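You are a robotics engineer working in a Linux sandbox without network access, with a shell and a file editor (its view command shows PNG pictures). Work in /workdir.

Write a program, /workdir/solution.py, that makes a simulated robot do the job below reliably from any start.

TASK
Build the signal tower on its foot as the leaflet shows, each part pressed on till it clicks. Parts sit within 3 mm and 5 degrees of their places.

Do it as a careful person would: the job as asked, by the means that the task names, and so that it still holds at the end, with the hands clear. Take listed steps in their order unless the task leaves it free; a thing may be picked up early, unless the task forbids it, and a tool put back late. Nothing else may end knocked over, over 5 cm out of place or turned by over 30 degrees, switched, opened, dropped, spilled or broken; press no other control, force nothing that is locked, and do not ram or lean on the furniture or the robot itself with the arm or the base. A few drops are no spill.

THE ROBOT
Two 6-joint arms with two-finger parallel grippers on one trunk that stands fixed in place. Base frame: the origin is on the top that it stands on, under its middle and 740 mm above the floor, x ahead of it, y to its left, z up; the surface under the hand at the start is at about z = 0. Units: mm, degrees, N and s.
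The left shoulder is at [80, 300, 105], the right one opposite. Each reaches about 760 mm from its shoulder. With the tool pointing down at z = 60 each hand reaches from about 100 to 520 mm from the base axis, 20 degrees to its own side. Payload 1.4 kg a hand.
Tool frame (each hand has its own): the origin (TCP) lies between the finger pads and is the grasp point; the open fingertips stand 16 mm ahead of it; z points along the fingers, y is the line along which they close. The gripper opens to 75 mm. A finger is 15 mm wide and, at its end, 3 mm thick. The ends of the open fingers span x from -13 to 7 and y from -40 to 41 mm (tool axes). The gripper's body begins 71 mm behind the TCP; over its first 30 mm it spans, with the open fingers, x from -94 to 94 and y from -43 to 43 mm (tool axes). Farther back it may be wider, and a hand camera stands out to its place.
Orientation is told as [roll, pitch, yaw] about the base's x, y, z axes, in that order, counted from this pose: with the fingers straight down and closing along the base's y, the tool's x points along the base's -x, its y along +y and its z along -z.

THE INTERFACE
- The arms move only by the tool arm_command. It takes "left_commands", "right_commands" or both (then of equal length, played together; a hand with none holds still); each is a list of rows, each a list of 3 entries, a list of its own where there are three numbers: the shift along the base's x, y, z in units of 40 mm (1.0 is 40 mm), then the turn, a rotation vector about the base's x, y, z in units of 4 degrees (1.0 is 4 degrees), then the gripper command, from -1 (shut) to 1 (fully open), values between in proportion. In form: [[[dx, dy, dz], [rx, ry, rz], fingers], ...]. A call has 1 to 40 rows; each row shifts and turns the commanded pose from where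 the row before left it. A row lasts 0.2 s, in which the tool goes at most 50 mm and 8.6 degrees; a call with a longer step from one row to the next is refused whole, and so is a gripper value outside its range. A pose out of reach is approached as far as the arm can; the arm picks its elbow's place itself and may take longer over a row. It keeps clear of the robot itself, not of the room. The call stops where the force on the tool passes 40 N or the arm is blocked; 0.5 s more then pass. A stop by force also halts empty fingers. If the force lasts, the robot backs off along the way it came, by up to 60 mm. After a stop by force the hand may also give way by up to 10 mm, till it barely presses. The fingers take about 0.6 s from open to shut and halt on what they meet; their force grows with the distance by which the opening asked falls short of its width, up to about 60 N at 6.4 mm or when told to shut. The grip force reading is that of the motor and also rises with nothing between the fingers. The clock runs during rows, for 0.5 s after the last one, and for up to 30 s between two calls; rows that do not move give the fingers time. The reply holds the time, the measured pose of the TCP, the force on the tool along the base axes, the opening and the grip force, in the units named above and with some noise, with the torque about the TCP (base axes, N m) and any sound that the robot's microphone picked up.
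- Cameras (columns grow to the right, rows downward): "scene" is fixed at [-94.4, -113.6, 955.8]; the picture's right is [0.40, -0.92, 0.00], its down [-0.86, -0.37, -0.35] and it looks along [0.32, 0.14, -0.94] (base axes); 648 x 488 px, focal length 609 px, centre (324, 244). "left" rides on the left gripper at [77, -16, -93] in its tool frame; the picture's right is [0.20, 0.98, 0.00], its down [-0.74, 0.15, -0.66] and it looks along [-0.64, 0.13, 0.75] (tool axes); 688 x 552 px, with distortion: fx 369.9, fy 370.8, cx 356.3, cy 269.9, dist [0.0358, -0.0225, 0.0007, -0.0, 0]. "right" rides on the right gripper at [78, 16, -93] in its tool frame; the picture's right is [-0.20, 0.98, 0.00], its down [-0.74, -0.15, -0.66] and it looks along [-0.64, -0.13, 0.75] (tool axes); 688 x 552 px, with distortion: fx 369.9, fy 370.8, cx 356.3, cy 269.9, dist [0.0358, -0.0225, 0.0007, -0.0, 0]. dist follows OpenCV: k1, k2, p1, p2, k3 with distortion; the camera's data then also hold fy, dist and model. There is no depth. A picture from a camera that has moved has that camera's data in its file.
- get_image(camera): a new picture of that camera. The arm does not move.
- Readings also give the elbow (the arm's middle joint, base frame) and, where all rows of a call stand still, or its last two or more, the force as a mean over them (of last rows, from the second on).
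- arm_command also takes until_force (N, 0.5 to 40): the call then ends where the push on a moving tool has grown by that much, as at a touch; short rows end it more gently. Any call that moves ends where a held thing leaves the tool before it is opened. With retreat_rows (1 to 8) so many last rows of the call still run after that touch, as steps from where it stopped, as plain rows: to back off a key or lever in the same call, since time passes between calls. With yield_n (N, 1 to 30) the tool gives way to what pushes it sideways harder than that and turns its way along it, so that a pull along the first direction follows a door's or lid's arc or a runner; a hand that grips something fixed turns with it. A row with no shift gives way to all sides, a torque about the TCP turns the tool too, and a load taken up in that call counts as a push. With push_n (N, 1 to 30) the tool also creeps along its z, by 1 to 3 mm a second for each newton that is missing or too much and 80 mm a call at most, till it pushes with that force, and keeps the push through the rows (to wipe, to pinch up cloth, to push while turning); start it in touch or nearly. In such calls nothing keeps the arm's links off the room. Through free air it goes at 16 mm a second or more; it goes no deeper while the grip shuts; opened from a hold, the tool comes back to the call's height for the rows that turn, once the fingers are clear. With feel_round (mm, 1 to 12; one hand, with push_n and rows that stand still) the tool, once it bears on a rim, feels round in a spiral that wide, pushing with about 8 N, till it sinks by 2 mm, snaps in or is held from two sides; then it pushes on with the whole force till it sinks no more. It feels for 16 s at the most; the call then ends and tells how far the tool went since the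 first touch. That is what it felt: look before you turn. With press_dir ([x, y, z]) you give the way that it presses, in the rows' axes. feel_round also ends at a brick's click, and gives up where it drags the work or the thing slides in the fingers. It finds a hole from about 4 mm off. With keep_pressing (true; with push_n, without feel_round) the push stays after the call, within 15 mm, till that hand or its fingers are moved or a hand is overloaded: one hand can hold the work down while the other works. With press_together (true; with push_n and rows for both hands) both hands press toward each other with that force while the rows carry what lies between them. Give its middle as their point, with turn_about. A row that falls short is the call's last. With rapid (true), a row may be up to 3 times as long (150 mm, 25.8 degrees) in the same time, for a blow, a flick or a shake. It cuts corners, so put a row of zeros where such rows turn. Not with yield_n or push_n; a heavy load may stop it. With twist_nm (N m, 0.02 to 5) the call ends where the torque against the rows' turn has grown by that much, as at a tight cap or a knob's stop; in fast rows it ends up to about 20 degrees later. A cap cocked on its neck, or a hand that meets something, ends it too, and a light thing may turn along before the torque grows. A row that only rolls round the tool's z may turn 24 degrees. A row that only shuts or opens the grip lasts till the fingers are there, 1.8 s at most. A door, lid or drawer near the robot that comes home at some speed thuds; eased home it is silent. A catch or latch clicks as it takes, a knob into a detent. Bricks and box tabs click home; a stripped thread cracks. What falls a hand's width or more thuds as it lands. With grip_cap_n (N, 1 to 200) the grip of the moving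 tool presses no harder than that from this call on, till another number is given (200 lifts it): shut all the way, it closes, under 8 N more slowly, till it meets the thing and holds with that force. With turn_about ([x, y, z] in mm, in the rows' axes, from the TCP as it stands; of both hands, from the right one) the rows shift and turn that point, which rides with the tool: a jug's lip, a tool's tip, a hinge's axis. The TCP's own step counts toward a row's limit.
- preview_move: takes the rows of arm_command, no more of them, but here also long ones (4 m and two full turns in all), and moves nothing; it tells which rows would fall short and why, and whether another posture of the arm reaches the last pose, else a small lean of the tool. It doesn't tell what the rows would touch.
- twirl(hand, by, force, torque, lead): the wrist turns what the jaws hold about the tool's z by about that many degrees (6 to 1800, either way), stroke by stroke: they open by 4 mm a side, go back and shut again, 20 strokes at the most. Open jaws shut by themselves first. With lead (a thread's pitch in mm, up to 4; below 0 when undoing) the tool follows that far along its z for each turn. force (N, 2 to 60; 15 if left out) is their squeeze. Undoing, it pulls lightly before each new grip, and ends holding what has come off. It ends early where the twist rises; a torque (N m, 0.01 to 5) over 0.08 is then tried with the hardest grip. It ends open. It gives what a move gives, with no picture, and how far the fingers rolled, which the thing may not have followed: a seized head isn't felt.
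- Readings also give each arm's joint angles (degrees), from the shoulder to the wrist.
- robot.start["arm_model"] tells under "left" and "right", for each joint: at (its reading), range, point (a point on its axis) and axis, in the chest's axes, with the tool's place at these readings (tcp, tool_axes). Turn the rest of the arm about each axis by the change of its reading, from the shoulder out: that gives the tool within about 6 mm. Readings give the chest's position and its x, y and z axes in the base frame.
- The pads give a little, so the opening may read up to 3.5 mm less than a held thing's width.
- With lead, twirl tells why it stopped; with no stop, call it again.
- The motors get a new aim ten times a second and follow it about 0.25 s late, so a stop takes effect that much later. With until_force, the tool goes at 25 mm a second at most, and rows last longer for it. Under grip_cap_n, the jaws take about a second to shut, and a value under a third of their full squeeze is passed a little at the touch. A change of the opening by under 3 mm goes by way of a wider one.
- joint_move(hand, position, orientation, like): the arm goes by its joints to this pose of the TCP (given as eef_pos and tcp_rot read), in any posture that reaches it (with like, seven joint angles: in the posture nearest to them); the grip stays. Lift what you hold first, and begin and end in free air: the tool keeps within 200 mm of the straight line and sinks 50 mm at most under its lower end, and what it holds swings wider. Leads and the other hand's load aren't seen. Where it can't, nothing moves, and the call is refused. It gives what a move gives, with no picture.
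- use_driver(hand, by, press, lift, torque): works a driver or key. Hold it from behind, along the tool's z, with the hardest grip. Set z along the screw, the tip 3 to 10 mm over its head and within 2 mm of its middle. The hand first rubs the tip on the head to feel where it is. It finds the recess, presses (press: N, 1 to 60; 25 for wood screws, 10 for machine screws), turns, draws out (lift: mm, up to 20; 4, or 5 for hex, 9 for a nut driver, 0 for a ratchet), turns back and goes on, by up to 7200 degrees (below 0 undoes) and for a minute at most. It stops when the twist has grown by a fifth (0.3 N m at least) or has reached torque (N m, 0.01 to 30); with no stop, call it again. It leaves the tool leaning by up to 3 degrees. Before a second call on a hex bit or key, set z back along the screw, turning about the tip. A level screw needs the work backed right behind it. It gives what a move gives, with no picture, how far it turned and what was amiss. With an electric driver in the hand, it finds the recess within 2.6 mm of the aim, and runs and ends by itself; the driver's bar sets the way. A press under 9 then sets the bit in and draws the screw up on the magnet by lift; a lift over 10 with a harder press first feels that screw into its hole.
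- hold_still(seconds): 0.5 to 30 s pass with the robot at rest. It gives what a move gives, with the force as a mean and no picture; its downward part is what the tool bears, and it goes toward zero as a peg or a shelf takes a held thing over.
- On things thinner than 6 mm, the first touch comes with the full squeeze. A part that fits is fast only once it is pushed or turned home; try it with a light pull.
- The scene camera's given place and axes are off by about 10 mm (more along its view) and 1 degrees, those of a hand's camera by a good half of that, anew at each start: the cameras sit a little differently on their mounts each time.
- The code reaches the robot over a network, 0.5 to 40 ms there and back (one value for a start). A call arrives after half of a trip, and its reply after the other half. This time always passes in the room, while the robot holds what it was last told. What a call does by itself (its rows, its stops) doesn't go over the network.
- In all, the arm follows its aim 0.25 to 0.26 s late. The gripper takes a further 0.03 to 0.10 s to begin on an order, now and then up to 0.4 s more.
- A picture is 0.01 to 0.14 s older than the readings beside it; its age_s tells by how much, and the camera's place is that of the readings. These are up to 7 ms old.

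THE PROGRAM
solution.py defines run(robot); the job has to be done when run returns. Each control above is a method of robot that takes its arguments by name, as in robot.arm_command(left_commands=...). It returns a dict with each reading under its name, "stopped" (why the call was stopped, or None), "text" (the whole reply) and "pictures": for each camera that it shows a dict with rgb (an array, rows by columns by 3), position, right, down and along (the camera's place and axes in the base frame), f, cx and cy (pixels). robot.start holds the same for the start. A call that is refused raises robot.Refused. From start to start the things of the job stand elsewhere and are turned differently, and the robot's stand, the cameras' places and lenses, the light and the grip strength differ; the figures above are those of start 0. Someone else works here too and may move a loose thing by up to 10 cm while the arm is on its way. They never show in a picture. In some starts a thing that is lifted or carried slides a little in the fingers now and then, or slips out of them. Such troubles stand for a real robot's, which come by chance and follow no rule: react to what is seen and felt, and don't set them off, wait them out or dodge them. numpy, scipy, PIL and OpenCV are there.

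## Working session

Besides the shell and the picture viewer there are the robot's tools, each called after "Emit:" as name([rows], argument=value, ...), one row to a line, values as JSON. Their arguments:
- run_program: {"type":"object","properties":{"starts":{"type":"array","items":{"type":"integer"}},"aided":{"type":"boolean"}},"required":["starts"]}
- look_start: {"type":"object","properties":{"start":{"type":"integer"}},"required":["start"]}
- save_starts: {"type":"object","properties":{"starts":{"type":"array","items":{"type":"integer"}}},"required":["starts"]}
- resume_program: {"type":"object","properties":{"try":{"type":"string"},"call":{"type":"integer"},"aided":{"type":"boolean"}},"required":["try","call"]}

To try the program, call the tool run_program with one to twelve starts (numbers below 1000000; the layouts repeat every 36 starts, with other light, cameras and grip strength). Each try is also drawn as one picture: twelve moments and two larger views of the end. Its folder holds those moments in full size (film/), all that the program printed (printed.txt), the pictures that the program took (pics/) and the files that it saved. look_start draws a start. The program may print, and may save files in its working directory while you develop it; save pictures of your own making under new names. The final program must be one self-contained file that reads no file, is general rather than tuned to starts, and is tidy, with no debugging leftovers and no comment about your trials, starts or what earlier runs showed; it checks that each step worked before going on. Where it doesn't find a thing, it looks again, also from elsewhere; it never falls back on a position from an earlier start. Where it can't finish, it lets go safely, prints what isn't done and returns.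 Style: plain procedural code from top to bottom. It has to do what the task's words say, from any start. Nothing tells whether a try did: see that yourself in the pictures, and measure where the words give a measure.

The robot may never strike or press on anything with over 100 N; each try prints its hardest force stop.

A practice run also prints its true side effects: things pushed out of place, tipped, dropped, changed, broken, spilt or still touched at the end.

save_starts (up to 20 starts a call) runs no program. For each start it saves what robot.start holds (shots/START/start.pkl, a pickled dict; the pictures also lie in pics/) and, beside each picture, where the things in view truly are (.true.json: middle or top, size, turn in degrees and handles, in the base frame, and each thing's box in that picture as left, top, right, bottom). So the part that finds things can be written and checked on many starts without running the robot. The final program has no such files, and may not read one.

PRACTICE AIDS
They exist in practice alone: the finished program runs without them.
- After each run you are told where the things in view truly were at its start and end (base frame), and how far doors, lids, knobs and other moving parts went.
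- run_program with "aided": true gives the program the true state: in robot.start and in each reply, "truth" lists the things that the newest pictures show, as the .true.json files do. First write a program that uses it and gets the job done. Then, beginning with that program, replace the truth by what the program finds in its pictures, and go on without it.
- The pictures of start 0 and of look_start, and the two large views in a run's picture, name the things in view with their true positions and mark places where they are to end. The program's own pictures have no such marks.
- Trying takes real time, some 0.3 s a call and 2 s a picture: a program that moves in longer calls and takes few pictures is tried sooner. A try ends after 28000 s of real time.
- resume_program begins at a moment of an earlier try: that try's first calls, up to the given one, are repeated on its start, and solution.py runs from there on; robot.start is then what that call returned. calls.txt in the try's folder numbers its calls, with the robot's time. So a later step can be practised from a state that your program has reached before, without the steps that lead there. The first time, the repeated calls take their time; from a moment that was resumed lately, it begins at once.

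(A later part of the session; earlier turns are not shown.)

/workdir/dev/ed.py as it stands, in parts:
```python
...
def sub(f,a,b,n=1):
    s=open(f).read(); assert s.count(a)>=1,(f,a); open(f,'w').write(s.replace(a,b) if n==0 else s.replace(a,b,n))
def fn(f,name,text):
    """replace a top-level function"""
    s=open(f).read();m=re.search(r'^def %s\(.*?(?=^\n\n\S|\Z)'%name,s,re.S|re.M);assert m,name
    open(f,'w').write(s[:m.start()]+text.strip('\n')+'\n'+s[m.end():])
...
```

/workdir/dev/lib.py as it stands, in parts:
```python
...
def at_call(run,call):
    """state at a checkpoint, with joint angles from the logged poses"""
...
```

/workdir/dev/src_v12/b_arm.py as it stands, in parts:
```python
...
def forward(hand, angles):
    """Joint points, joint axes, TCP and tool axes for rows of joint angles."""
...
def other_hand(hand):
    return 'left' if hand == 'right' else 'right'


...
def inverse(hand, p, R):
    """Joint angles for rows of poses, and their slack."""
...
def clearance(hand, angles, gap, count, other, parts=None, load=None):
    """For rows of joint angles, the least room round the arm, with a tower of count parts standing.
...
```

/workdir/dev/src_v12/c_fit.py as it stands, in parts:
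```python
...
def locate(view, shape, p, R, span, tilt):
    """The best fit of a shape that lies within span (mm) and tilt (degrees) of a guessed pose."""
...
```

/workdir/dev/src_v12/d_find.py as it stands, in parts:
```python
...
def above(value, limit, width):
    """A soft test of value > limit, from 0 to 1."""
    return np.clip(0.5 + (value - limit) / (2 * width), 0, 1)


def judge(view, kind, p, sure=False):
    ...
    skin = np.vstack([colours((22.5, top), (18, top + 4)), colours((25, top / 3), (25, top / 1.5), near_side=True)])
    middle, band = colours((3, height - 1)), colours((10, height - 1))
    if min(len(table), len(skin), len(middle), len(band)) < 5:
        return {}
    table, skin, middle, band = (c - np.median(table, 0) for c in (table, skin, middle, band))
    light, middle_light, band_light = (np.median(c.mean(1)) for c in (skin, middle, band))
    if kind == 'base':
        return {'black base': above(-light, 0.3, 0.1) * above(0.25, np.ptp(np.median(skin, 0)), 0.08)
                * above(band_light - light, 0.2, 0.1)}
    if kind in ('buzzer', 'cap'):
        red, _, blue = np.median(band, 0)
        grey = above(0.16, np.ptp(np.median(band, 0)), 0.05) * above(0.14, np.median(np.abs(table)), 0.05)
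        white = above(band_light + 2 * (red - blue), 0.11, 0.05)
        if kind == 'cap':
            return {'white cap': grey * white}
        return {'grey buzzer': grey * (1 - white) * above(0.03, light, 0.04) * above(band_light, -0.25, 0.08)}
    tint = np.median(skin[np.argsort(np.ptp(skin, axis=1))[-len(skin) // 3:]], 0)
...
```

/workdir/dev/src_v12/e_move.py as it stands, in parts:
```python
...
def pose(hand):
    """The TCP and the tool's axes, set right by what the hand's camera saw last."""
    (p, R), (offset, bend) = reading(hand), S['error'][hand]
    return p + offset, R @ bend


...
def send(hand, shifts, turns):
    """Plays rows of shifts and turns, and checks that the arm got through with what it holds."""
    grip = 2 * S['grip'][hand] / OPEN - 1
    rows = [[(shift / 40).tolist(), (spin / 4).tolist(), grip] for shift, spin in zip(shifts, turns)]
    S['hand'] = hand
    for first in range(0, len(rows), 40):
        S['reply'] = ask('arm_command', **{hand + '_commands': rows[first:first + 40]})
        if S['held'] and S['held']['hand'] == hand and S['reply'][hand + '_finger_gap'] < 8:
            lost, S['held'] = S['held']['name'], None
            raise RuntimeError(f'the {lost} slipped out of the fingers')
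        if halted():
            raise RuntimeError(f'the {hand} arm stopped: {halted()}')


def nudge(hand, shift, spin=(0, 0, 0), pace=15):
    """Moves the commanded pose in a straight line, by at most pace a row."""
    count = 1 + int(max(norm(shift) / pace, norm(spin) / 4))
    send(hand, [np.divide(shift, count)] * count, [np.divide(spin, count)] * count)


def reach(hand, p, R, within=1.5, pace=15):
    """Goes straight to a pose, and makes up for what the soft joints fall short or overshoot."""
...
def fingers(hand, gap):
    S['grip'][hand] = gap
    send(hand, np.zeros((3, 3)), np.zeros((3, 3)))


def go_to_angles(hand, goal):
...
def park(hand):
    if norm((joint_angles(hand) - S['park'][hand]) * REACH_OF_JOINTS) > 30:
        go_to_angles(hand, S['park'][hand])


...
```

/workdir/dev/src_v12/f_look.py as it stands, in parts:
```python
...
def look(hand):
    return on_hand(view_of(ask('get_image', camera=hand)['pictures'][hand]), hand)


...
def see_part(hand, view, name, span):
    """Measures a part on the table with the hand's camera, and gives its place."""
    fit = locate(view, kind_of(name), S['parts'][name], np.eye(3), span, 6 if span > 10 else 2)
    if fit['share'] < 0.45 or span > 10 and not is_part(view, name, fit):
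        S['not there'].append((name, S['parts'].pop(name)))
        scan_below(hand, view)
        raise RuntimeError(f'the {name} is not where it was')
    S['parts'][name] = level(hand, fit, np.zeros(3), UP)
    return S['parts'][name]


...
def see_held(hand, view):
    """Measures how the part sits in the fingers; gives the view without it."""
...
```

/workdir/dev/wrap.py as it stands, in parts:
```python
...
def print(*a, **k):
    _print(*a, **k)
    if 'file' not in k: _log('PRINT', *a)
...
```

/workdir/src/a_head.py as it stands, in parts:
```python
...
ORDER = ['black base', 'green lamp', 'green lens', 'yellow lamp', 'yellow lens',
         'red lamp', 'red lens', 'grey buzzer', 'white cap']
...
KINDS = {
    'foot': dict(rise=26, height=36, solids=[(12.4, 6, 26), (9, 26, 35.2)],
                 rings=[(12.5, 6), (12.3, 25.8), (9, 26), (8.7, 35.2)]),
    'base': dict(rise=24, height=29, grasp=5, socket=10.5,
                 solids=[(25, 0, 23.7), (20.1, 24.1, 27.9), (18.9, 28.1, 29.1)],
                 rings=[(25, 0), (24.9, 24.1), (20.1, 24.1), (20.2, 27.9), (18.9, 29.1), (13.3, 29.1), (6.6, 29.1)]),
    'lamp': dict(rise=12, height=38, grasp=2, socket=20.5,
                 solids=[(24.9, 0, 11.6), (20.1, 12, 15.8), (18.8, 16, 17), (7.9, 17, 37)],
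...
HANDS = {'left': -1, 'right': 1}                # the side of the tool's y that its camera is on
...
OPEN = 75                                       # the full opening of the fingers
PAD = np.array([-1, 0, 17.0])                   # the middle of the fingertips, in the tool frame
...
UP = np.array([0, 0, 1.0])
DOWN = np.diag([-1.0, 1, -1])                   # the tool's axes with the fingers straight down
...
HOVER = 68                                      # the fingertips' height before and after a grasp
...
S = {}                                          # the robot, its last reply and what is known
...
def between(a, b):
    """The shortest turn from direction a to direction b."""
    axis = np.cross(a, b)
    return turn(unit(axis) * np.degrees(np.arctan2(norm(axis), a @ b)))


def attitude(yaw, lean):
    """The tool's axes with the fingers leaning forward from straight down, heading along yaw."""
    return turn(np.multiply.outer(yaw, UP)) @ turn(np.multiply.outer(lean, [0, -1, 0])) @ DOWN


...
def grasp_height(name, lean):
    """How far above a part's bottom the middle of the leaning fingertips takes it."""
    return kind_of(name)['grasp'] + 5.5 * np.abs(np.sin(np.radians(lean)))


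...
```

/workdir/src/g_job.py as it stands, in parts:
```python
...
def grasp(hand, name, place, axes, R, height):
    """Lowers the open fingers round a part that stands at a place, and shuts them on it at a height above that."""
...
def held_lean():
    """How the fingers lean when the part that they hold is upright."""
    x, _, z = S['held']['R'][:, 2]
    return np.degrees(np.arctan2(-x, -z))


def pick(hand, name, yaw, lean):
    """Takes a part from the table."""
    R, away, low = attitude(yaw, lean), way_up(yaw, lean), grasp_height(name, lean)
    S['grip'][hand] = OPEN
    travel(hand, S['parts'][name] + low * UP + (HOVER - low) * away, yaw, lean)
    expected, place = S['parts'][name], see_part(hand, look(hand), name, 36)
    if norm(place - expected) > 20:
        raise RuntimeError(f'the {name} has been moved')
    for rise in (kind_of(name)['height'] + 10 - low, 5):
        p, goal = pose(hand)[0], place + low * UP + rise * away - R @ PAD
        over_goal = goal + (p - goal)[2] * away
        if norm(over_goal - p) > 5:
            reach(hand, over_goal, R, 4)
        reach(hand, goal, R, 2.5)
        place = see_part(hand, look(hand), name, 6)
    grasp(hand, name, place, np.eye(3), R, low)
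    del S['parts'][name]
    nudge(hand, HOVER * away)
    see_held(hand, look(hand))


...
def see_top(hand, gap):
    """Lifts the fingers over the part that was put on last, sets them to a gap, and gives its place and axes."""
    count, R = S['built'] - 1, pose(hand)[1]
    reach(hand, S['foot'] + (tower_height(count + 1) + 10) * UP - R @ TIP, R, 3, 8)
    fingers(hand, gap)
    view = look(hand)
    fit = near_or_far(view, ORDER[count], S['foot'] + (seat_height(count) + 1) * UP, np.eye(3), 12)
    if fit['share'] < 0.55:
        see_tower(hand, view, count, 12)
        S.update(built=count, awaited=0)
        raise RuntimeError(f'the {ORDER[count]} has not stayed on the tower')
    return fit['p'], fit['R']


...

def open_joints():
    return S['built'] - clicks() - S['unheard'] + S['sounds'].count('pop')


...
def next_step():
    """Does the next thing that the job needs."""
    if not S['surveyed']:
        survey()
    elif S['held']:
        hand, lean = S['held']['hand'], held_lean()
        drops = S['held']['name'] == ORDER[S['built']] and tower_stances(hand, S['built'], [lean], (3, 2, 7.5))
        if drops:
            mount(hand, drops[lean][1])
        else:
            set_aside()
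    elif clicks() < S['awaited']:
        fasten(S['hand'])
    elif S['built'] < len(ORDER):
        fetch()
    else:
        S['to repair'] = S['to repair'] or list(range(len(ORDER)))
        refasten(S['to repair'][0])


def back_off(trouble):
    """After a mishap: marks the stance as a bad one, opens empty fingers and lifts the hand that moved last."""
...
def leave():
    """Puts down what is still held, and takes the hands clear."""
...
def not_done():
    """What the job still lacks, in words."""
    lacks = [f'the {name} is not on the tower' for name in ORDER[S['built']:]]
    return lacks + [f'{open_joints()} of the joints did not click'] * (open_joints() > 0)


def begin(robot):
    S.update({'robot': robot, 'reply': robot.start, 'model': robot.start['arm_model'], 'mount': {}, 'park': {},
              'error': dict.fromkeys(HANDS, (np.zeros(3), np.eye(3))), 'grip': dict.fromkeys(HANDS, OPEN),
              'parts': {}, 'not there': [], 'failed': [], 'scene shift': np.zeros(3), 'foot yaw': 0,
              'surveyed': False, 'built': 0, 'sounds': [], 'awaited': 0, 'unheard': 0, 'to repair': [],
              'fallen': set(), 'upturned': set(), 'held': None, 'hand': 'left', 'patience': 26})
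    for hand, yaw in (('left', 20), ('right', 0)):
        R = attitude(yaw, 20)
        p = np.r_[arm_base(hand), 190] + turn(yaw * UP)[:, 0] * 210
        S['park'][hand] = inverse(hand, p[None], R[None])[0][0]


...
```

```bash
cd /workdir && cat dev/build.py dev/wrap.py dev/r40.py dev/r30.py dev/lib.py dev/lg dev/ed.py
```

```text
"""build.py [final] | build.py resume TRY CALL CODEFILE"""
import sys,glob,pickle
src=''.join(open(f).read() for f in sorted(glob.glob('/workdir/src/[a-z]_*.py')))
if sys.argv[1:]!=['final']:
    if sys.argv[1:2]==['resume']:
        c=int(sys.argv[3]);st=pickle.load(open(sys.argv[2]+'/cps.pkl','rb'))[c]
        src+=f"\nRESUME={st!r}\nRESUME_CALL={c}\nRESUME_CODE={open(sys.argv[4]).read()!r}\n"
    else: src+="\nRESUME=None\n"
    src+=open('/workdir/dev/wrap.py').read()
compile(src,'s','exec');open('/workdir/solution.py','w').write(src)


# ======================= development wrapper
import pickle, time, traceback
_D = dict(calls=0, pics=0, looks=[], cps={})
_f = lambda a, n=1: str(np.round(np.asarray(a, float), n).tolist()).replace(', ', ',')
def _log(*a):
    with open('log.txt', 'a') as o: print(f"[{_D['calls']}]", *a, file=o)
def _snap(): return pickle.dumps({k: v for k, v in S.items() if k not in ('robot', 'reply')})
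class _Spy:
    def __init__(s, r): s.r = r; s.start = r.start; s.Refused = r.Refused
    def __getattr__(s, n):
        def call(**k):
            out = getattr(s.r, n)(**k); _D['calls'] += 1
            if n == 'get_image':
                _D['pics'] += 1
                _D['looks'].append(dict(call=_D['calls'], cam=k['camera'], S=_snap(), pic={a: b for a, b in out['pictures'][k['camera']].items() if a != 'rgb'},
                    jpg=cv2.imencode('.png', out['pictures'][k['camera']]['rgb'])[1], truth=out.get('truth'), reply={a: b for a, b in S['reply'].items() if a not in ('pictures', 'truth', 'arm_model')}))
                with open('looks.pkl', 'ab') as o: pickle.dump(_D['looks'].pop(), o)
                t = [(x['name'][:9], x['centre'], x['foot_top_z'][0], x['tilt']) for x in out.get('truth') or [] if 'foot' in S and 'tilt' in x and norm(np.array(x['centre'][:2]) - S['foot'][:2]) < 45 and k['camera'] != 'scene']
                _log('   pic', k['camera'], *sorted(t, key=lambda x: x[2])[-2:])
            elif n == 'arm_command':
                h = 'left' if 'left_commands' in k else 'right'
                extra = [l[:200] for l in out['text'].split('\n') if not l.startswith(('left_', 'right_', 'chest', 'time_s')) and 'joints allow' not in l]
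                _log('   mv', h[0], len(k[h + '_commands']), _f(40 * np.sum([r[0] for r in k[h + '_commands']], 0)), '>', _f(out[h + '_eef_pos']), _f(out[h + '_tcp_rot']), 'F', _f(out[h + '_force']), 'g', out[h + '_finger_gap'], *extra)
                if extra and not extra == ['heard: snap']: print(f"[{_D['calls']}]", *extra)
            elif n == 'hold_still':
                _log('   hold F', _f(out[S['hand'] + '_force']), *[l for l in out['text'].split('\n') if 'heard' in l])
            return out
        return call
def _trace(name, after=None, before=None):
    if name not in globals(): return
    fn = globals()[name]
    def w(*a, **k):
        if before: before(*a, **k)
        out = fn(*a, **k)
        if after: after(out, *a, **k)
        return out
    globals()[name] = w
def _cp():
    _D['cps'][_D['calls']] = _snap(); pickle.dump(_D['cps'], open('cps.pkl', 'wb'))
def _rel(h):
    if not S['held']: return ''
    p, R = pose(h)
    return 'off ' + _f(p + R @ S['held']['p'] - S['foot'] - seat_height(S['built']) * UP) + ' tilt ' + _f(np.degrees((R @ S['held']['R'][:, 2])[:2]))
_err = lambda h: f"err {_f(S['error'][h][0])} bend {_f(turn_of(S['error'][h][1]))}"
_trace('locate', lambda o, v, sh, p, R, *a: _log('  locate', a, 'share %.2f %.1f' % (o['share'], o['score']), 'd', _f(o['p'] - p), 'tilt', _f(np.degrees((o['R'][:, 2] - R[:, 2])[:2]))))
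_trace('see_part', lambda o, h, v, n, s: _log('  see_part', n, _f(o), _err(h)))
_trace('see_held', lambda o, h, *a: _log('  held', _f(S['held']['p']), _f(np.degrees(S['held']['R'][:2, 2]))))
_trace('see_tower', lambda o, h, *a: _log('  tower', _err(h), _rel(h)))
_trace('sway', lambda o, *a: (_log('  sway', _f((o @ turn(bearing(S['hand'], S['foot']) * UP))[:2], 2)), _D.setdefault('sw', []).append(_f((o @ turn(bearing(S['hand'], S['foot']) * UP))[:2], 2))))
_trace('fit_fingers', lambda o, h, p: _log('  calib', h, '%.2f' % o[0], _f(o[1]['p'])))
_trace('note', lambda o, f: _log('  note', *[f'{n}:{s:.2f}{_f(p[:2], 0)}' for n, (s, p) in f.items()]))
for _n in ('survey', 'search', 'pick', 'mount', 'press', 'grasp', 'see_top', 'back_off', 'put_down', 'park', 'travel', 'refasten', 'push', 'reseat', 'recover', 'fasten', 'turn_over', 'take_over'):
    _trace(_n, before=lambda *a, _n=_n: (_log(_n.upper(), *[_f(x) if isinstance(x, (np.ndarray, float)) else x for x in a if not isinstance(x, dict) and np.ndim(x) < 2]), _cp()))
_trace('next_step', before=lambda: (_cp(), _log('STEP built', S['built'], 'snaps', clicks(), 'pops', S['sounds'].count('pop'))))
_run = run
_print = print
def print(*a, **k):
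    _print(*a, **k)
    if 'file' not in k: _log('PRINT', *a)
def run(robot):
    t = time.time()
    try:
        if RESUME:
            S.update(pickle.loads(RESUME)); _D['calls'] = RESUME_CALL
            S.setdefault('surveyed', RESUME_CALL > 12); S.setdefault('to repair', []); S.setdefault('upturned', set()); S.setdefault('fallen', set()); S.setdefault('foot yaw', 0); S.setdefault('unheard', 0); S.setdefault('patience', 26); S.setdefault('sounds', ['pop'] * S.get('pops', 0) + ['snap'] * S.get('snaps', 0))
            S['robot'] = _Spy(robot); S['reply'] = robot.start
            if 'left_eef_pos' not in robot.start: S['reply'] = robot.hold_still(seconds=0.5)
            exec(RESUME_CODE, globals())
        else:
            _run(_Spy(robot))
    finally:
        _print('END built', S.get('built'), 'snaps', S.get('sounds',[]).count('snap'), 'pops', S.get('sounds',[]).count('pop'), 'calls', _D['calls'], 'pics', _D['pics'], 'real %.0f' % (time.time() - t), 'cpu %.0f' % time.process_time())
_lu=line_up
B=np.zeros(3)
def line_up(hand,height,within):
    if height>5: return _lu(hand,height,within)
    seat=S['foot']+26*UP
    nudge(hand,B,pace=2)
    bring_held(hand,seat+B+height*UP,within)
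    see_tower(hand,see_held(hand,look(hand)),0,4)
    p,R=pose(hand);off=p+R@S['held']['p']-seat;print('  low',_f(off),_f(S['reply'][hand+'_force']))
    return off,0
h=unit(np.array([200,-430,0.]));s=np.cross(UP,h)
for b,yaw in [(0*h,-63),(0*h,-86),(1.5*h,-86),(-1.5*h,-86),(1.5*s,-63),(-1.5*s,-63),(2.5*h,-86),(-2.5*h,-63),(2.5*s,-63),(3.5*h,-63)]:
    B=b;print('bias',_f([b@h,b@s]),yaw)
    try:
        mount('left',yaw)
        place,axes=see_top('left',0);print('  top',_f(place-S['foot']-26*UP),'%.1f'%tilt_of(axes),S['sounds'])
        retake('left','black base',place,axes)
    except RuntimeError as t:
        back_off(t);S['failed']=[]
        if not S['held']: break
def steps(n):
    for _ in range(n):
        if not not_done(): break
        try: next_step()
        except RuntimeError as t:
            back_off(t)
            if 'no hand' in str(t): break
steps(7)
import glob,pickle,json,numpy as np,cv2,sys,time
src=''.join(open(f).read() for f in sorted(glob.glob('/workdir/src/[a-z]_*.py')))
exec(compile(src,'sol','exec'),globals())
STARTS=sorted(int(f.split('/')[-2]) for f in glob.glob('/workdir/shots/*/start.pkl'))
def load(s):
    st=pickle.load(open(f'/workdir/shots/{s}/start.pkl','rb'));S.clear();S['reply']=st;S['model']=st['arm_model'];S['error']=dict.fromkeys(HANDS,(np.zeros(3),np.eye(3)));return st
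def truth(s,cam='scene'):
    return json.load(open(f'/workdir/shots/{s}/pics/000_{cam}.true.json'))['things']
def short(n):
    return {'black terminal base':'black base','white top cap':'white cap'}.get(n,n.replace(' unit',''))
def mont(ims,out='/workdir/dev/v.png',cols=4,sc=0.7):
    ims=[cv2.resize(i,None,fx=sc,fy=sc,interpolation=cv2.INTER_AREA if sc<1 else cv2.INTER_CUBIC) for i in ims]
    H=max(i.shape[0] for i in ims);W=max(i.shape[1] for i in ims)
    rows=(len(ims)+cols-1)//cols
    o=np.zeros((rows*H,cols*W,3),np.uint8)
    for k,i in enumerate(ims): o[k//cols*H:k//cols*H+i.shape[0],k%cols*W:k%cols*W+i.shape[1]]=i
    cv2.imwrite(out,o[:,:,::-1])
def looks(run):
    out={}
    with open(glob.glob(f'/workdir/runs/{run}*/looks.pkl')[0],'rb') as f:
        while 1:
            try: l=pickle.load(f)
            except EOFError: return out
            out[l['call']]=l
def restore(l):
    S.clear();S.update(pickle.loads(l['S']));S['reply']=l['reply'];S.setdefault('foot yaw',0);S.setdefault('upturned',set());S.setdefault('fallen',set());pic=dict(l['pic'],rgb=cv2.imdecode(l['jpg'],1))
    v=view_of(pic);v['rgb']=pic['rgb']
    return dict(v,p=v['p']+S['scene shift']) if l['cam']=='scene' else on_hand(v,l['cam'])
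def draw(v,items,sc=2.5,half=120,txt=''):
    """items: (view,shape,fit)"""
    D=[]
    for w,sh,f in items:
        P,uv,n=placed(w,sh,f['p'],f['R']);off,g=nearest_edges(w,uv,n,1.5);D.append((uv,(np.abs(off)<.9)&(g>.025)))
    U=np.vstack([d[0] for d in D]);c=((U.min(0)+U.max(0))/2).round()
    M=np.array([[-sc,0,sc*(c[0]+half)],[0,-sc,sc*(c[1]+half)]],float)
    im=cv2.warpAffine((255*(v['rgb']/255.)**0.7).astype(np.uint8),M,(int(2*half*sc),int(2*half*sc)),flags=cv2.INTER_CUBIC)
    for uv,ok in D:
        for u,o in zip(uv@M[:,:2].T+M[:,2],ok): cv2.circle(im,(int(u[0]*8),int(u[1]*8)),8,(0,255,255) if o else (255,0,255),-1,cv2.LINE_AA,3)
    cv2.putText(im,txt,(5,20),0,.6,(255,255,0),2)
    return im
def raw(l,sc=1):
    im=cv2.imdecode(l['jpg'],1);im=np.ascontiguousarray(im if l['cam']=='scene' else im[::-1,::-1]);cv2.putText(im,str(l['call']),(5,25),0,0.8,(255,255,0),2);return im
def at_call(run,call):
    """state at a checkpoint, with joint angles from the logged poses"""
    import re
    d=glob.glob(f'/workdir/runs/{run}*')[0];L=looks(run);l=L[max(c for c in L if c<=call)]
    cps=pickle.load(open(d+'/cps.pkl','rb'));S.clear();S.update(pickle.loads(cps[max(c for c in cps if c<=call)]));S['reply']=dict(l['reply']);S.setdefault('upturned',set());S.setdefault('fallen',set())
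    for ln in open(d+'/log.txt'):
        m=re.match(r'\[(\d+)\]\s+mv (\w) \d+ \S+ > (\S+) (\S+) F \S+ g (\S+)',ln)
        if m and int(m[1])<=call:
            h={'l':'left','r':'right'}[m[2]];S['reply'].update({h+'_eef_pos':eval(m[3]),h+'_tcp_rot':eval(m[4]),h+'_finger_gap':float(m[5])})
    for h in HANDS:
        p,R=pose(h);a,s=inverse(h,p[None],R[None]);j=np.zeros(7);j[JOINTS]=a[0];S['reply'][h+'_joint angles']=j
#!/bin/bash
# lg RUN from to
grep -v "^\[[0-9]*\]   note${4:+\|$4}" runs/$1*/log.txt | awk -F'[][]' -v a=$2 -v b=$3 '$2>=a && $2<=b' | uniq | cut -c1-${W:-210}
import re
def sub(f,a,b,n=1):
    s=open(f).read(); assert s.count(a)>=1,(f,a); open(f,'w').write(s.replace(a,b) if n==0 else s.replace(a,b,n))
def fn(f,name,text):
    """replace a top-level function"""
    s=open(f).read();m=re.search(r'^def %s\(.*?(?=^\n\n\S|\Z)'%name,s,re.S|re.M);assert m,name
    open(f,'w').write(s[:m.start()]+text.strip('\n')+'\n'+s[m.end():])
A,B,C,D,E,F,G=[f'/workdir/src/{x}.py' for x in 'a_head b_arm c_fit d_find e_move f_look g_job'.split()]
```

```bash
cd /workdir && cat > dev/e80.py <<'EOF'
exec(open('dev/ed.py').read())
sub(A,'socket=20.5','socket=20.1',0)
fn(A,'kind_of','''
def on_its_head(kind):
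    """A kind's measures when it stands upside down, counted from the table up."""
    top = kind['height']
    return dict(rise=kind['rise'], height=top, grasp=top - kind['solids'][0][2] + kind['grasp'],
                solids=[(r, top - high, top - low) for r, low, high in kind['solids']],
                rings=[(r, top - z) for r, z in kind['rings'] + [(kind['socket'], 0)]])


def kind_of(name):
    kind = KINDS[name.split()[-1]]
    return on_its_head(kind) if S['upturned'].get(name) else kind
''')
sub(G,"'fallen': set(), 'upturned': set(), 'held'","'upturned': {}, 'held'")
sub(E,"""            lost, S['held'] = S['held']['name'], None
""","""            lost, S['held'] = S['held']['name'], None
            S['upturned'][lost] = None
""")
sub(G,"""        S.update(built=count, awaited=0)
        raise RuntimeError(f'the {ORDER[count]} has not stayed""","""        S.update(built=count, awaited=0)
        S['upturned'][ORDER[count]] = None
        raise RuntimeError(f'the {ORDER[count]} has not stayed""")
sub(D,"""                * above(band_light - light, 0.2, 0.1)}""","""                * max(above(band_light - light, 0.2, 0.1), 'black base' in S['upturned'])}""")
sub(F,"""    \"\"\"Measures a part on the table with the hand's camera, and gives its place.\"\"\"
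    fit = locate(view, kind_of(name), S['parts'][name], np.eye(3), span, 6 if span > 10 else 2)
""","""    \"\"\"Measures a part on the table with the hand's camera, and gives its place. One that fell may be upside down.\"\"\"
    def fitted(shape):
        return locate(view, shape, S['parts'][name], np.eye(3), span, 6 if span > 10 else 2)

    if name in S['upturned']:
        kind = KINDS[name.split()[-1]]
        S['upturned'][name] = fitted(on_its_head(kind))['score'] > fitted(kind)['score']
    fit = fitted(kind_of(name))
""")
sub(G,"""    for rise in (kind_of(name)['height'] + 10 - low, 5):
""","""    low = grasp_height(name, lean)
    for rise in (kind_of(name)['height'] + 10 - low, 5):
""")
sub(G,"""def open_joints():""",'''def meeting(giver, taker):
    """How the hands can face each other with the held part between them.

    Gives the giver's joint angles, and the taker's before it comes in over the part's top.
    """
    held, count = S['held'], 8000
    rng, top = np.random.default_rng(S['patience']), kind_of(held['name'])['height']
    p, R = rng.uniform((180, -220, 130), (420, 220, 330), (count, 3)), Rotation.random(count, rng).as_matrix()
    axes = R @ attitude(0, held_lean()).T @ DOWN
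    across, up = axes @ attitude(rng.choice((-90, 90), count), 25), axes[..., 2]
    q = p + R @ held['p'] - (top - 7) * up - across @ PAD
    (gives, leaves), (takes, waits) = ([inverse(hand, tcp + way * step * up, tool) for step in (0, HOVER)]
                                       for hand, tcp, tool, way in ((giver, p, R, -1), (taker, q, across, 1)))
    slack = np.min([limit for _, limit in (gives, leaves, takes, waits)], 0)
    plans = []
    for k in np.flatnonzero(slack > 6):
        room = [clearance(hand, np.array([near[0][k], far[0][k]]), OPEN, S['built'], other[0][k]).min()
                for hand, near, far, other in ((giver, gives, leaves, takes), (taker, takes, waits, gives))]
        if min(room) > 0:
            plans.append((min(room) + min(slack[k], 25) / 2, k))
    if not plans:
        raise RuntimeError('the hands cannot meet')
    return gives[0][max(plans)[1]], waits[0][max(plans)[1]]


def take_over(hand, name, place, axes):
    """Comes in over the top of a part that the other hand holds by its underside, and grips it."""
    kind, R = KINDS[name.split()[-1]], pose(hand)[1]
    for span, rise in ((36, kind['height'] + 12), (8, kind['grasp'] + 8), (4, None)):
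        fit = locate(look(hand), kind, place, axes, span, 9 if span > 10 else 3)
        if fit['share'] < 0.45:
            raise RuntimeError(f'the {name} does not show in the other hand')
        R, place, axes = between(axes[:, 2], fit['R'][:, 2]) @ R, fit['p'], fit['R']
        if rise:
            reach(hand, place + rise * axes[:, 2] - R @ PAD, R, 2.5, 8)
    grasp(hand, name, place, axes, R, kind['grasp'] + 1)
    del S['upturned'][name]


def turn_over():
    """Hands a part that is held upside down to the other hand, which then holds it the right way up."""
    giver, name = S['held']['hand'], S['held']['name']
    taker = other_hand(giver)
    gives, waits = meeting(giver, taker)
    park(taker)
    go_to_angles(giver, gives)
    see_held(giver, look(giver))
    p, R = pose(giver)
    axes = R @ S['held']['R'] @ DOWN
    S['grip'][taker] = OPEN
    go_to_angles(taker, waits)
    ways_back = {giver: p - HOVER * axes[:, 2], taker: pose(taker)[0]}
    try:
        take_over(taker, name, p + R @ S['held']['p'] - kind_of(name)['height'] * axes[:, 2], axes)
    finally:
        free = other_hand(S['held']['hand'])
        fingers(free, OPEN)
        nudge(free, ways_back[free] - pose(free)[0], pace=8)
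    see_held(taker, look(taker))


def open_joints():''')
sub(G,"""    elif S['held']:
        hand, lean = S['held']['hand'], held_lean()
        drops""","""    elif S['held'] and S['upturned'].get(S['held']['name']):
        turn_over()
    elif S['held']:
        hand, lean = S['held']['hand'], held_lean()
        drops""")
sub('dev/wrap.py',"S.setdefault('upturned', set()); S.setdefault('fallen', set());","S['upturned'] = S.get('upturned') or {};")
sub('dev/lib.py',"S.setdefault('upturned',set());S.setdefault('fallen',set())","S['upturned']=S.get('upturned') or {}",0)
EOF
python3 dev/e80.py && cat > dev/t80.py <<'EOF'
exec(open('/workdir/dev/lib.py').read())
at_call('079_start438',340)
print(S['held'],S['built'],S['foot'])
for giver in HANDS:
  for built in (0,4,8):
    for lean in (-36,0,20,40):
        name=ORDER[built];S['built']=built;S['upturned']={name:True}
        R=attitude(0,lean);p=grasp_height(name,lean)*UP-R@PAD
        S['held']=dict(hand=giver,name=name,p=-p@R,R=R.T)
        t=time.time()
        try:
            g,w=meeting(giver,other_hand(giver))
            fg=forward(giver,g[None]);fw=forward(other_hand(giver),w[None])
            print(giver,name,lean,g.round(),w.round(),fg[2][0].round(),fg[3][0][:,2].round(1),'%.1f'%(time.time()-t))
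        except RuntimeError as e: print(giver,name,lean,e)
EOF
python3 dev/t80.py
```

```text
{'hand': 'right', 'name': 'white cap', 'p': array([ 0.60506404, -0.24318627, 19.47205823]), 'R': array([[-0.34038981, -0.84076715, -0.4210052 ],
       [-0.92631659,  0.37673065, -0.0034062 ],
       [ 0.16146938,  0.38882466, -0.90705183]])} 8 [280.09558009 -75.60903463   0.        ]
left black base -36 [ 44. -39. 127.  12.  77. -59.] [ 31. -13. 132. -50.  45.  48.] [300.  85. 311.] [ 0.6 -0.8 -0.2] 3.1
left black base 0 [ 49. -29. 132.  -6.  58.  -0.] [ 18. -47. 159. -27.  40. 100.] [222. -11. 263.] [ 0.1 -1.  -0.1] 3.0
left black base 20 [ 50. -20. 148. -60.  58.   5.] [ 10. -46. 152. -27.  32.  93.] [231. -29. 282.] [ 0.1 -0.9  0.3] 3.0
left black base 40 [23. -6. 97. 54. 38. 78.] [ 66. -31. 160. -64. 117.  38.] [288.  49. 295.] [ 0.  -0.9 -0.5] 3.1
left yellow lens -36 [ 44. -39. 127.  12.  77. -59.] [ 32. -12. 131. -50.  46.  48.] [300.  85. 311.] [ 0.6 -0.8 -0.2] 3.3
left yellow lens 0 [ 49. -29. 132.  -6.  58.  -0.] [ 20. -47. 159. -27.  42. 100.] [222. -11. 263.] [ 0.1 -1.  -0.1] 2.6
left yellow lens 20 [ 50. -20. 148. -60.  58.   5.] [ 12. -46. 152. -26.  33.  92.] [231. -29. 282.] [ 0.1 -0.9  0.3] 2.9
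left yellow lens 40 [23. -6. 97. 54. 38. 78.] [ 66. -30. 159. -65. 117.  38.] [288.  49. 295.] [ 0.  -0.9 -0.5] 3.1
left white cap -36 [ 49. -29. 132.  -6.  58.  -0.] [ 24. -32. 108.  49.  53.  54.] [222. -11. 263.] [ 0.1 -1.  -0.1] 3.0
left white cap 0 [ 50. -20. 148. -60.  58.   5.] [ 12. -42. 123.  28.  38.  58.] [231. -29. 282.] [ 0.1 -0.9  0.3] 3.3
left white cap 20 [ 50. -20. 148. -60.  58.   5.] [  6. -46. 153. -28.  28.  94.] [231. -29. 282.] [ 0.1 -0.9  0.3] 3.4
left white cap 40 [ 39.  38.  58.  19.  32. 108.] [-13. -52. 144. -14.  48.  47.] [ 382. -161.  301.] [-0.2 -1.  -0.2] 2.6
right black base -36 [ 46. -33. 117.  25.  60.   1.] [ 28. -26. 119.  26.  40.  71.] [213. -37. 285.] [ 0.2  0.9 -0.4] 3.3
right black base 0 [ 32. -12. 126. -40.  54.  45.] [11.  9. 73. 66. 28. 65.] [343.   3. 325.] [0.3 0.9 0.2] 3.4
right black base 20 [ 21.  -6. 116.  46.  27. 103.] [ 47. -33. 165. -47.  87.  79.] [279. -51. 226.] [-0.2  0.9 -0.3] 2.8
right black base 40 [ 36.  16. 111. -52.  55.  99.] [ -2. -18. 145. -75.  28.  27.] [393.  85. 291.] [0.2 1.  0.2] 2.9
right yellow lens -36 [ 46. -33. 117.  25.  60.   1.] [ 29. -26. 120.  24.  41.  72.] [213. -37. 285.] [ 0.2  0.9 -0.4] 3.3
right yellow lens 0 [ 32. -12. 126. -40.  54.  45.] [12.  9. 74. 64. 28. 66.] [343.   3. 325.] [0.3 0.9 0.2] 3.0
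right yellow lens 20 [ 57. -38. 152. -44. 103.  61.] [22.  5. 76. 79. 33. 79.] [251. -29. 314.] [0.6 0.7 0.3] 3.5
right yellow lens 40 [ 36.  16. 111. -52.  55.  99.] [ -1. -17. 145. -74.  29.  25.] [393.  85. 291.] [0.2 1.  0.2] 2.9
right white cap -36 [ 46. -33. 117.  25.  60.   1.] [ 25. -26. 118.  28.  38.  70.] [213. -37. 285.] [ 0.2  0.9 -0.4] 2.9
right white cap 0 [ 65. -53. 150. -13.  89. -34.] [ 25.  -5. 144. -80.  23.  88.] [211. -52. 269.] [0.5 0.9 0. ] 3.4
right white cap 20 [  2.  -4. 109.  53.  29. 105.] [ 32.  10. 128. -54.  52.  87.] [ 364. -138.  245.] [ 0.1  0.9 -0.4] 2.9
right white cap 40 [  2.  -4. 109.  53.  29. 105.] [ 34.   0. 111.  -6.  58.  66.] [ 364. -138.  245.] [ 0.1  0.9 -0.4] 2.9
```

```bash
cd /workdir && W=170 dev/lg 079_start438 308 330 | head -50; cat > dev/r50.py <<'EOF'
S['upturned']['white cap']=None
def steps(n):
    for _ in range(n):
        if not not_done(): break
        try: next_step()
        except RuntimeError as t:
            back_off(t)
        print('upturned',S['upturned'],'held',S['held'] and S['held']['hand'])
steps(7)
leave()
EOF
python3 dev/build.py resume runs/079_start438 316 dev/r50.py
```

```text
[308]    mv r 2 [-0.7,0.9,-15.9] > [165.6,198.6,39.6] [-4.4,-40.2,108.9] F [-0.1,-2.1,0.8] g 74.9
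[309]    pic right
[309]   locate (6, 2) share 0.84 6.8 d [0.6,0.6,-0.1] tilt [-0.0,0.0]
[309]   see_part white cap [164.0,193.2,0.0] err [2.0,-15.3,-16.4] bend [-2.6,5.6,2.0]
[309] GRASP right white cap [164.0,193.2,0.0] 4.7
[310]    mv r 1 [-0.7,-0.3,-5.2] > [164.8,198.6,33.6] [-4.4,-40.6,108.9] F [0.1,0.1,1.6] g 74.9
[311]    mv r 3 [0.0,0.0,0.0] > [164.3,199.3,33.2] [-4.5,-40.9,109.1] F [0.8,0.2,2.0] g 48.5
[312]    mv r 5 [0.0,0.0,68.0] > [163.0,199.3,96.9] [-4.5,-40.9,109.3] F [-0.4,0.1,-1.6] g 48.5
[313]    pic right
[313]   locate (4, 2.0) share 0.82 6.4 d [0.3,0.1,0.4] tilt [-0.1,0.1]
[313]   held [1.2,-0.3,19.7] [-33.0,0.1]
[313] STEP built 8 snaps 8 pops 0
[313] MOUNT right 45.6
[313] TRAVEL right [280.1,-75.6,238.5] 45.6 35.2
[313] PARK left
[314]    mv r 14 [107.6,-267.2,171.3] > [251.8,79.4,230.8] [-4.0,-38.9,68.1] F [0.2,-0.4,0.9] g 0.0 heard: thud stopped in row 10 (right hand): the held thing left the to
[314] PRINT [314] heard: thud stopped in row 10 (right hand): the held thing left the tool; the commanded pose is now the measured one
[314] BACK_OFF the white cap slipped out of the fingers
[314] PRINT the white cap slipped out of the fingers
[315]    mv r 3 [0.0,0.0,0.0] > [251.4,80.5,230.3] [-4.1,-38.8,68.2] F [0.9,-0.9,0.3] g 74.9
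[316]    mv r 6 [0.0,0.0,50.0] > [252.2,79.8,280.0] [-4.1,-39.1,68.2] F [-2.7,-4.1,-3.6] g 74.9
[316] STEP built 8 snaps 8 pops 0
[316] SEARCH ['white cap']
[317]    pic scene
[317] PICK right white cap 68.0 25
[317] TRAVEL right [229.4,118.4,68.0] 68.0 25
[317] PARK left
[318]    mv r 7 [-27.9,46.3,-180.7] > [224.7,126.7,100.0] [-3.8,-30.3,70.6] F [0.6,-2.2,0.1] g 74.9
[319]    pic right
[319]   locate (36, 6) share 0.94 7.9 d [-18.4,3.0,0.7] tilt [2.2,-0.4]
[319]   locate (16, 6) share 0.43 6.4 d [-0.6,-0.5,-17.0] tilt [3.6,3.7]
[319]   locate (16, 6) share 0.43 6.4 d [-0.6,-1.3,0.8] tilt [2.4,-1.1]
[319]   locate (16, 6) share 0.40 5.9 d [-1.1,-2.0,-18.6] tilt [2.1,0.3]
[319]   locate (16, 6) share 0.54 6.8 d [-0.8,-0.4,-14.7] tilt [3.8,3.4]
[319]   see_part white cap [214.2,120.8,0.0] err [2.0,-15.3,-16.4] bend [-0.7,5.2,1.0]
[320]    mv r 2 [-15.6,1.9,0.0] > [210.4,129.1,98.2] [-1.8,-30.1,69.2] F [1.9,4.0,0.9] g 74.9
[321]    mv r 3 [-1.3,-0.5,-39.8] > [207.4,127.0,60.4] [-1.3,-30.3,69.0] F [-0.5,-0.2,1.4] g 74.9
[322]    pic right
[322]   locate (6, 2) share 0.74 6.0 d [-0.5,1.5,-0.2] tilt [0.3,0.1]
[322]   see_part white cap [213.9,122.3,0.0] err [2.0,-15.3,-16.2] bend [-0.5,5.0,0.9]
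[323]    mv r 2 [1.4,3.1,-20.3] > [207.7,130.6,40.3] [-0.5,-30.1,69.0] F [0.2,-0.2,1.8] g 74.9
[324]    pic right
[324]   locate (6, 2) share 0.63 5.0 d [2.1,-0.4,-0.2] tilt [0.0,-0.1]
[324]   see_part white cap [216.0,121.9,0.0] err [2.0,-15.3,-16.1] bend [-0.4,5.1,0.9]
[324] GRASP right white cap [216.0,121.9,0.0] 3.8
[325]    mv r 1 [3.3,-1.0,-5.4] > [211.0,129.5,33.5] [-0.6,-29.8,68.7] F [-2.0,-4.2,-1.1] g 74.9
[326]    mv r 1 [-0.0,0.1,1.0] > [211.1,130.1,34.4] [-0.5,-30.0,68.7] F [-0.8,-1.6,-0.8] g 74.9
[327]    mv r 3 [0.0,0.0,0.0] > [210.9,130.3,34.5] [-0.6,-30.0,68.7] F [-0.1,0.1,-0.1] g 48.5
[328]    mv r 5 [0.0,0.0,68.0] > [211.9,131.4,100.7] [-0.6,-29.9,68.8] F [0.6,-0.5,-2.2] g 48.5
[329]    pic right
```

Emit:
resume_program(try="079_start438", call=316, aided=true)

```text
start 438: the program ran to its end; ended at 497 s after 122 calls; force stops 0; side effects: none; picture: runs/080_start438/film.png
truly, at the start (base frame, mm): black terminal base middle [367.0, 41.0, 15.0], turned 36.0 degrees; green lamp unit middle [313.0, -193.0, 19.0], turned -72.0 degrees; green lens middle [246.0, 60.0, 19.0], turned 9.0 degrees; yellow lamp unit middle [315.0, 161.0, 19.0], turned 117.0 degrees; yellow lens middle [239.0, -276.0, 19.0], turned 159.0 degrees; red lamp unit middle [390.0, -64.0, 19.0], turned 102.0 degrees; red lens middle [146.0, -176.0, 19.0], turned 25.0 degrees; grey buzzer middle [433.0, -329.0, 14.0], turned 9.0 degrees; white top cap middle [179.0, 181.0, 9.0], turned 164.0 degrees; orange finger pin middle [320.0, 355.0, 24.0], turned -90.0 degrees; orange finger pin middle [320.0, 395.0, 24.0], turned -90.0 degrees; orange finger pin middle [320.0, 435.0, 24.0], turned -90.0 degrees; orange finger pin middle [320.0, 475.0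, 24.0], turned -90.0 degrees; brass air fitting middle [225.0, 412.0, 20.0], turned -90.0 degrees; brass air fitting middle [225.0, 458.0, 20.0], turned -90.0 degrees; leaflet middle [585.0, -92.0, 133.0], turned -91.0 degrees
truly, at the end (base frame, mm): black terminal base middle [280.0, -80.0, 41.0], turned 15.0 degrees; green lamp unit middle [280.0, -80.0, 69.0], turned -50.0 degrees; green lens middle [280.0, -80.0, 81.0], turned -8.0 degrees; yellow lamp unit middle [280.0, -80.0, 113.0], turned 84.0 degrees; yellow lens middle [280.0, -80.0, 125.0], turned -118.0 degrees; red lamp unit middle [280.0, -80.0, 158.0], turned 171.0 degrees; red lens middle [280.0, -80.0, 169.0], turned 90.0 degrees; grey buzzer middle [280.0, -80.0, 196.0], turned 59.0 degrees; white top cap middle [280.0, -80.0, 213.0], turned 66.0 degrees; brass air fitting middle [225.0, 412.0, 20.0], turned -90.0 degrees; brass air fitting middle [225.0, 458.0, 20.0], turned -90.0 degrees; orange finger pin middle [320.0, 475.0, 24.0], turned -90.0 degrees; leaflet middle [585.0, -92.0, 133.0], turned -91.0 degrees; leaflet middle [549.0, 620.0, 133.0], turned -90.0 degrees
upturned {'white cap': np.True_} held right
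upturned {} held left
upturned {} held None
upturned {} held right
upturned {} held None
upturned {} held None
END built 9 snaps 9 pops 0 calls 438 pics 38 real 276 cpu 22
```

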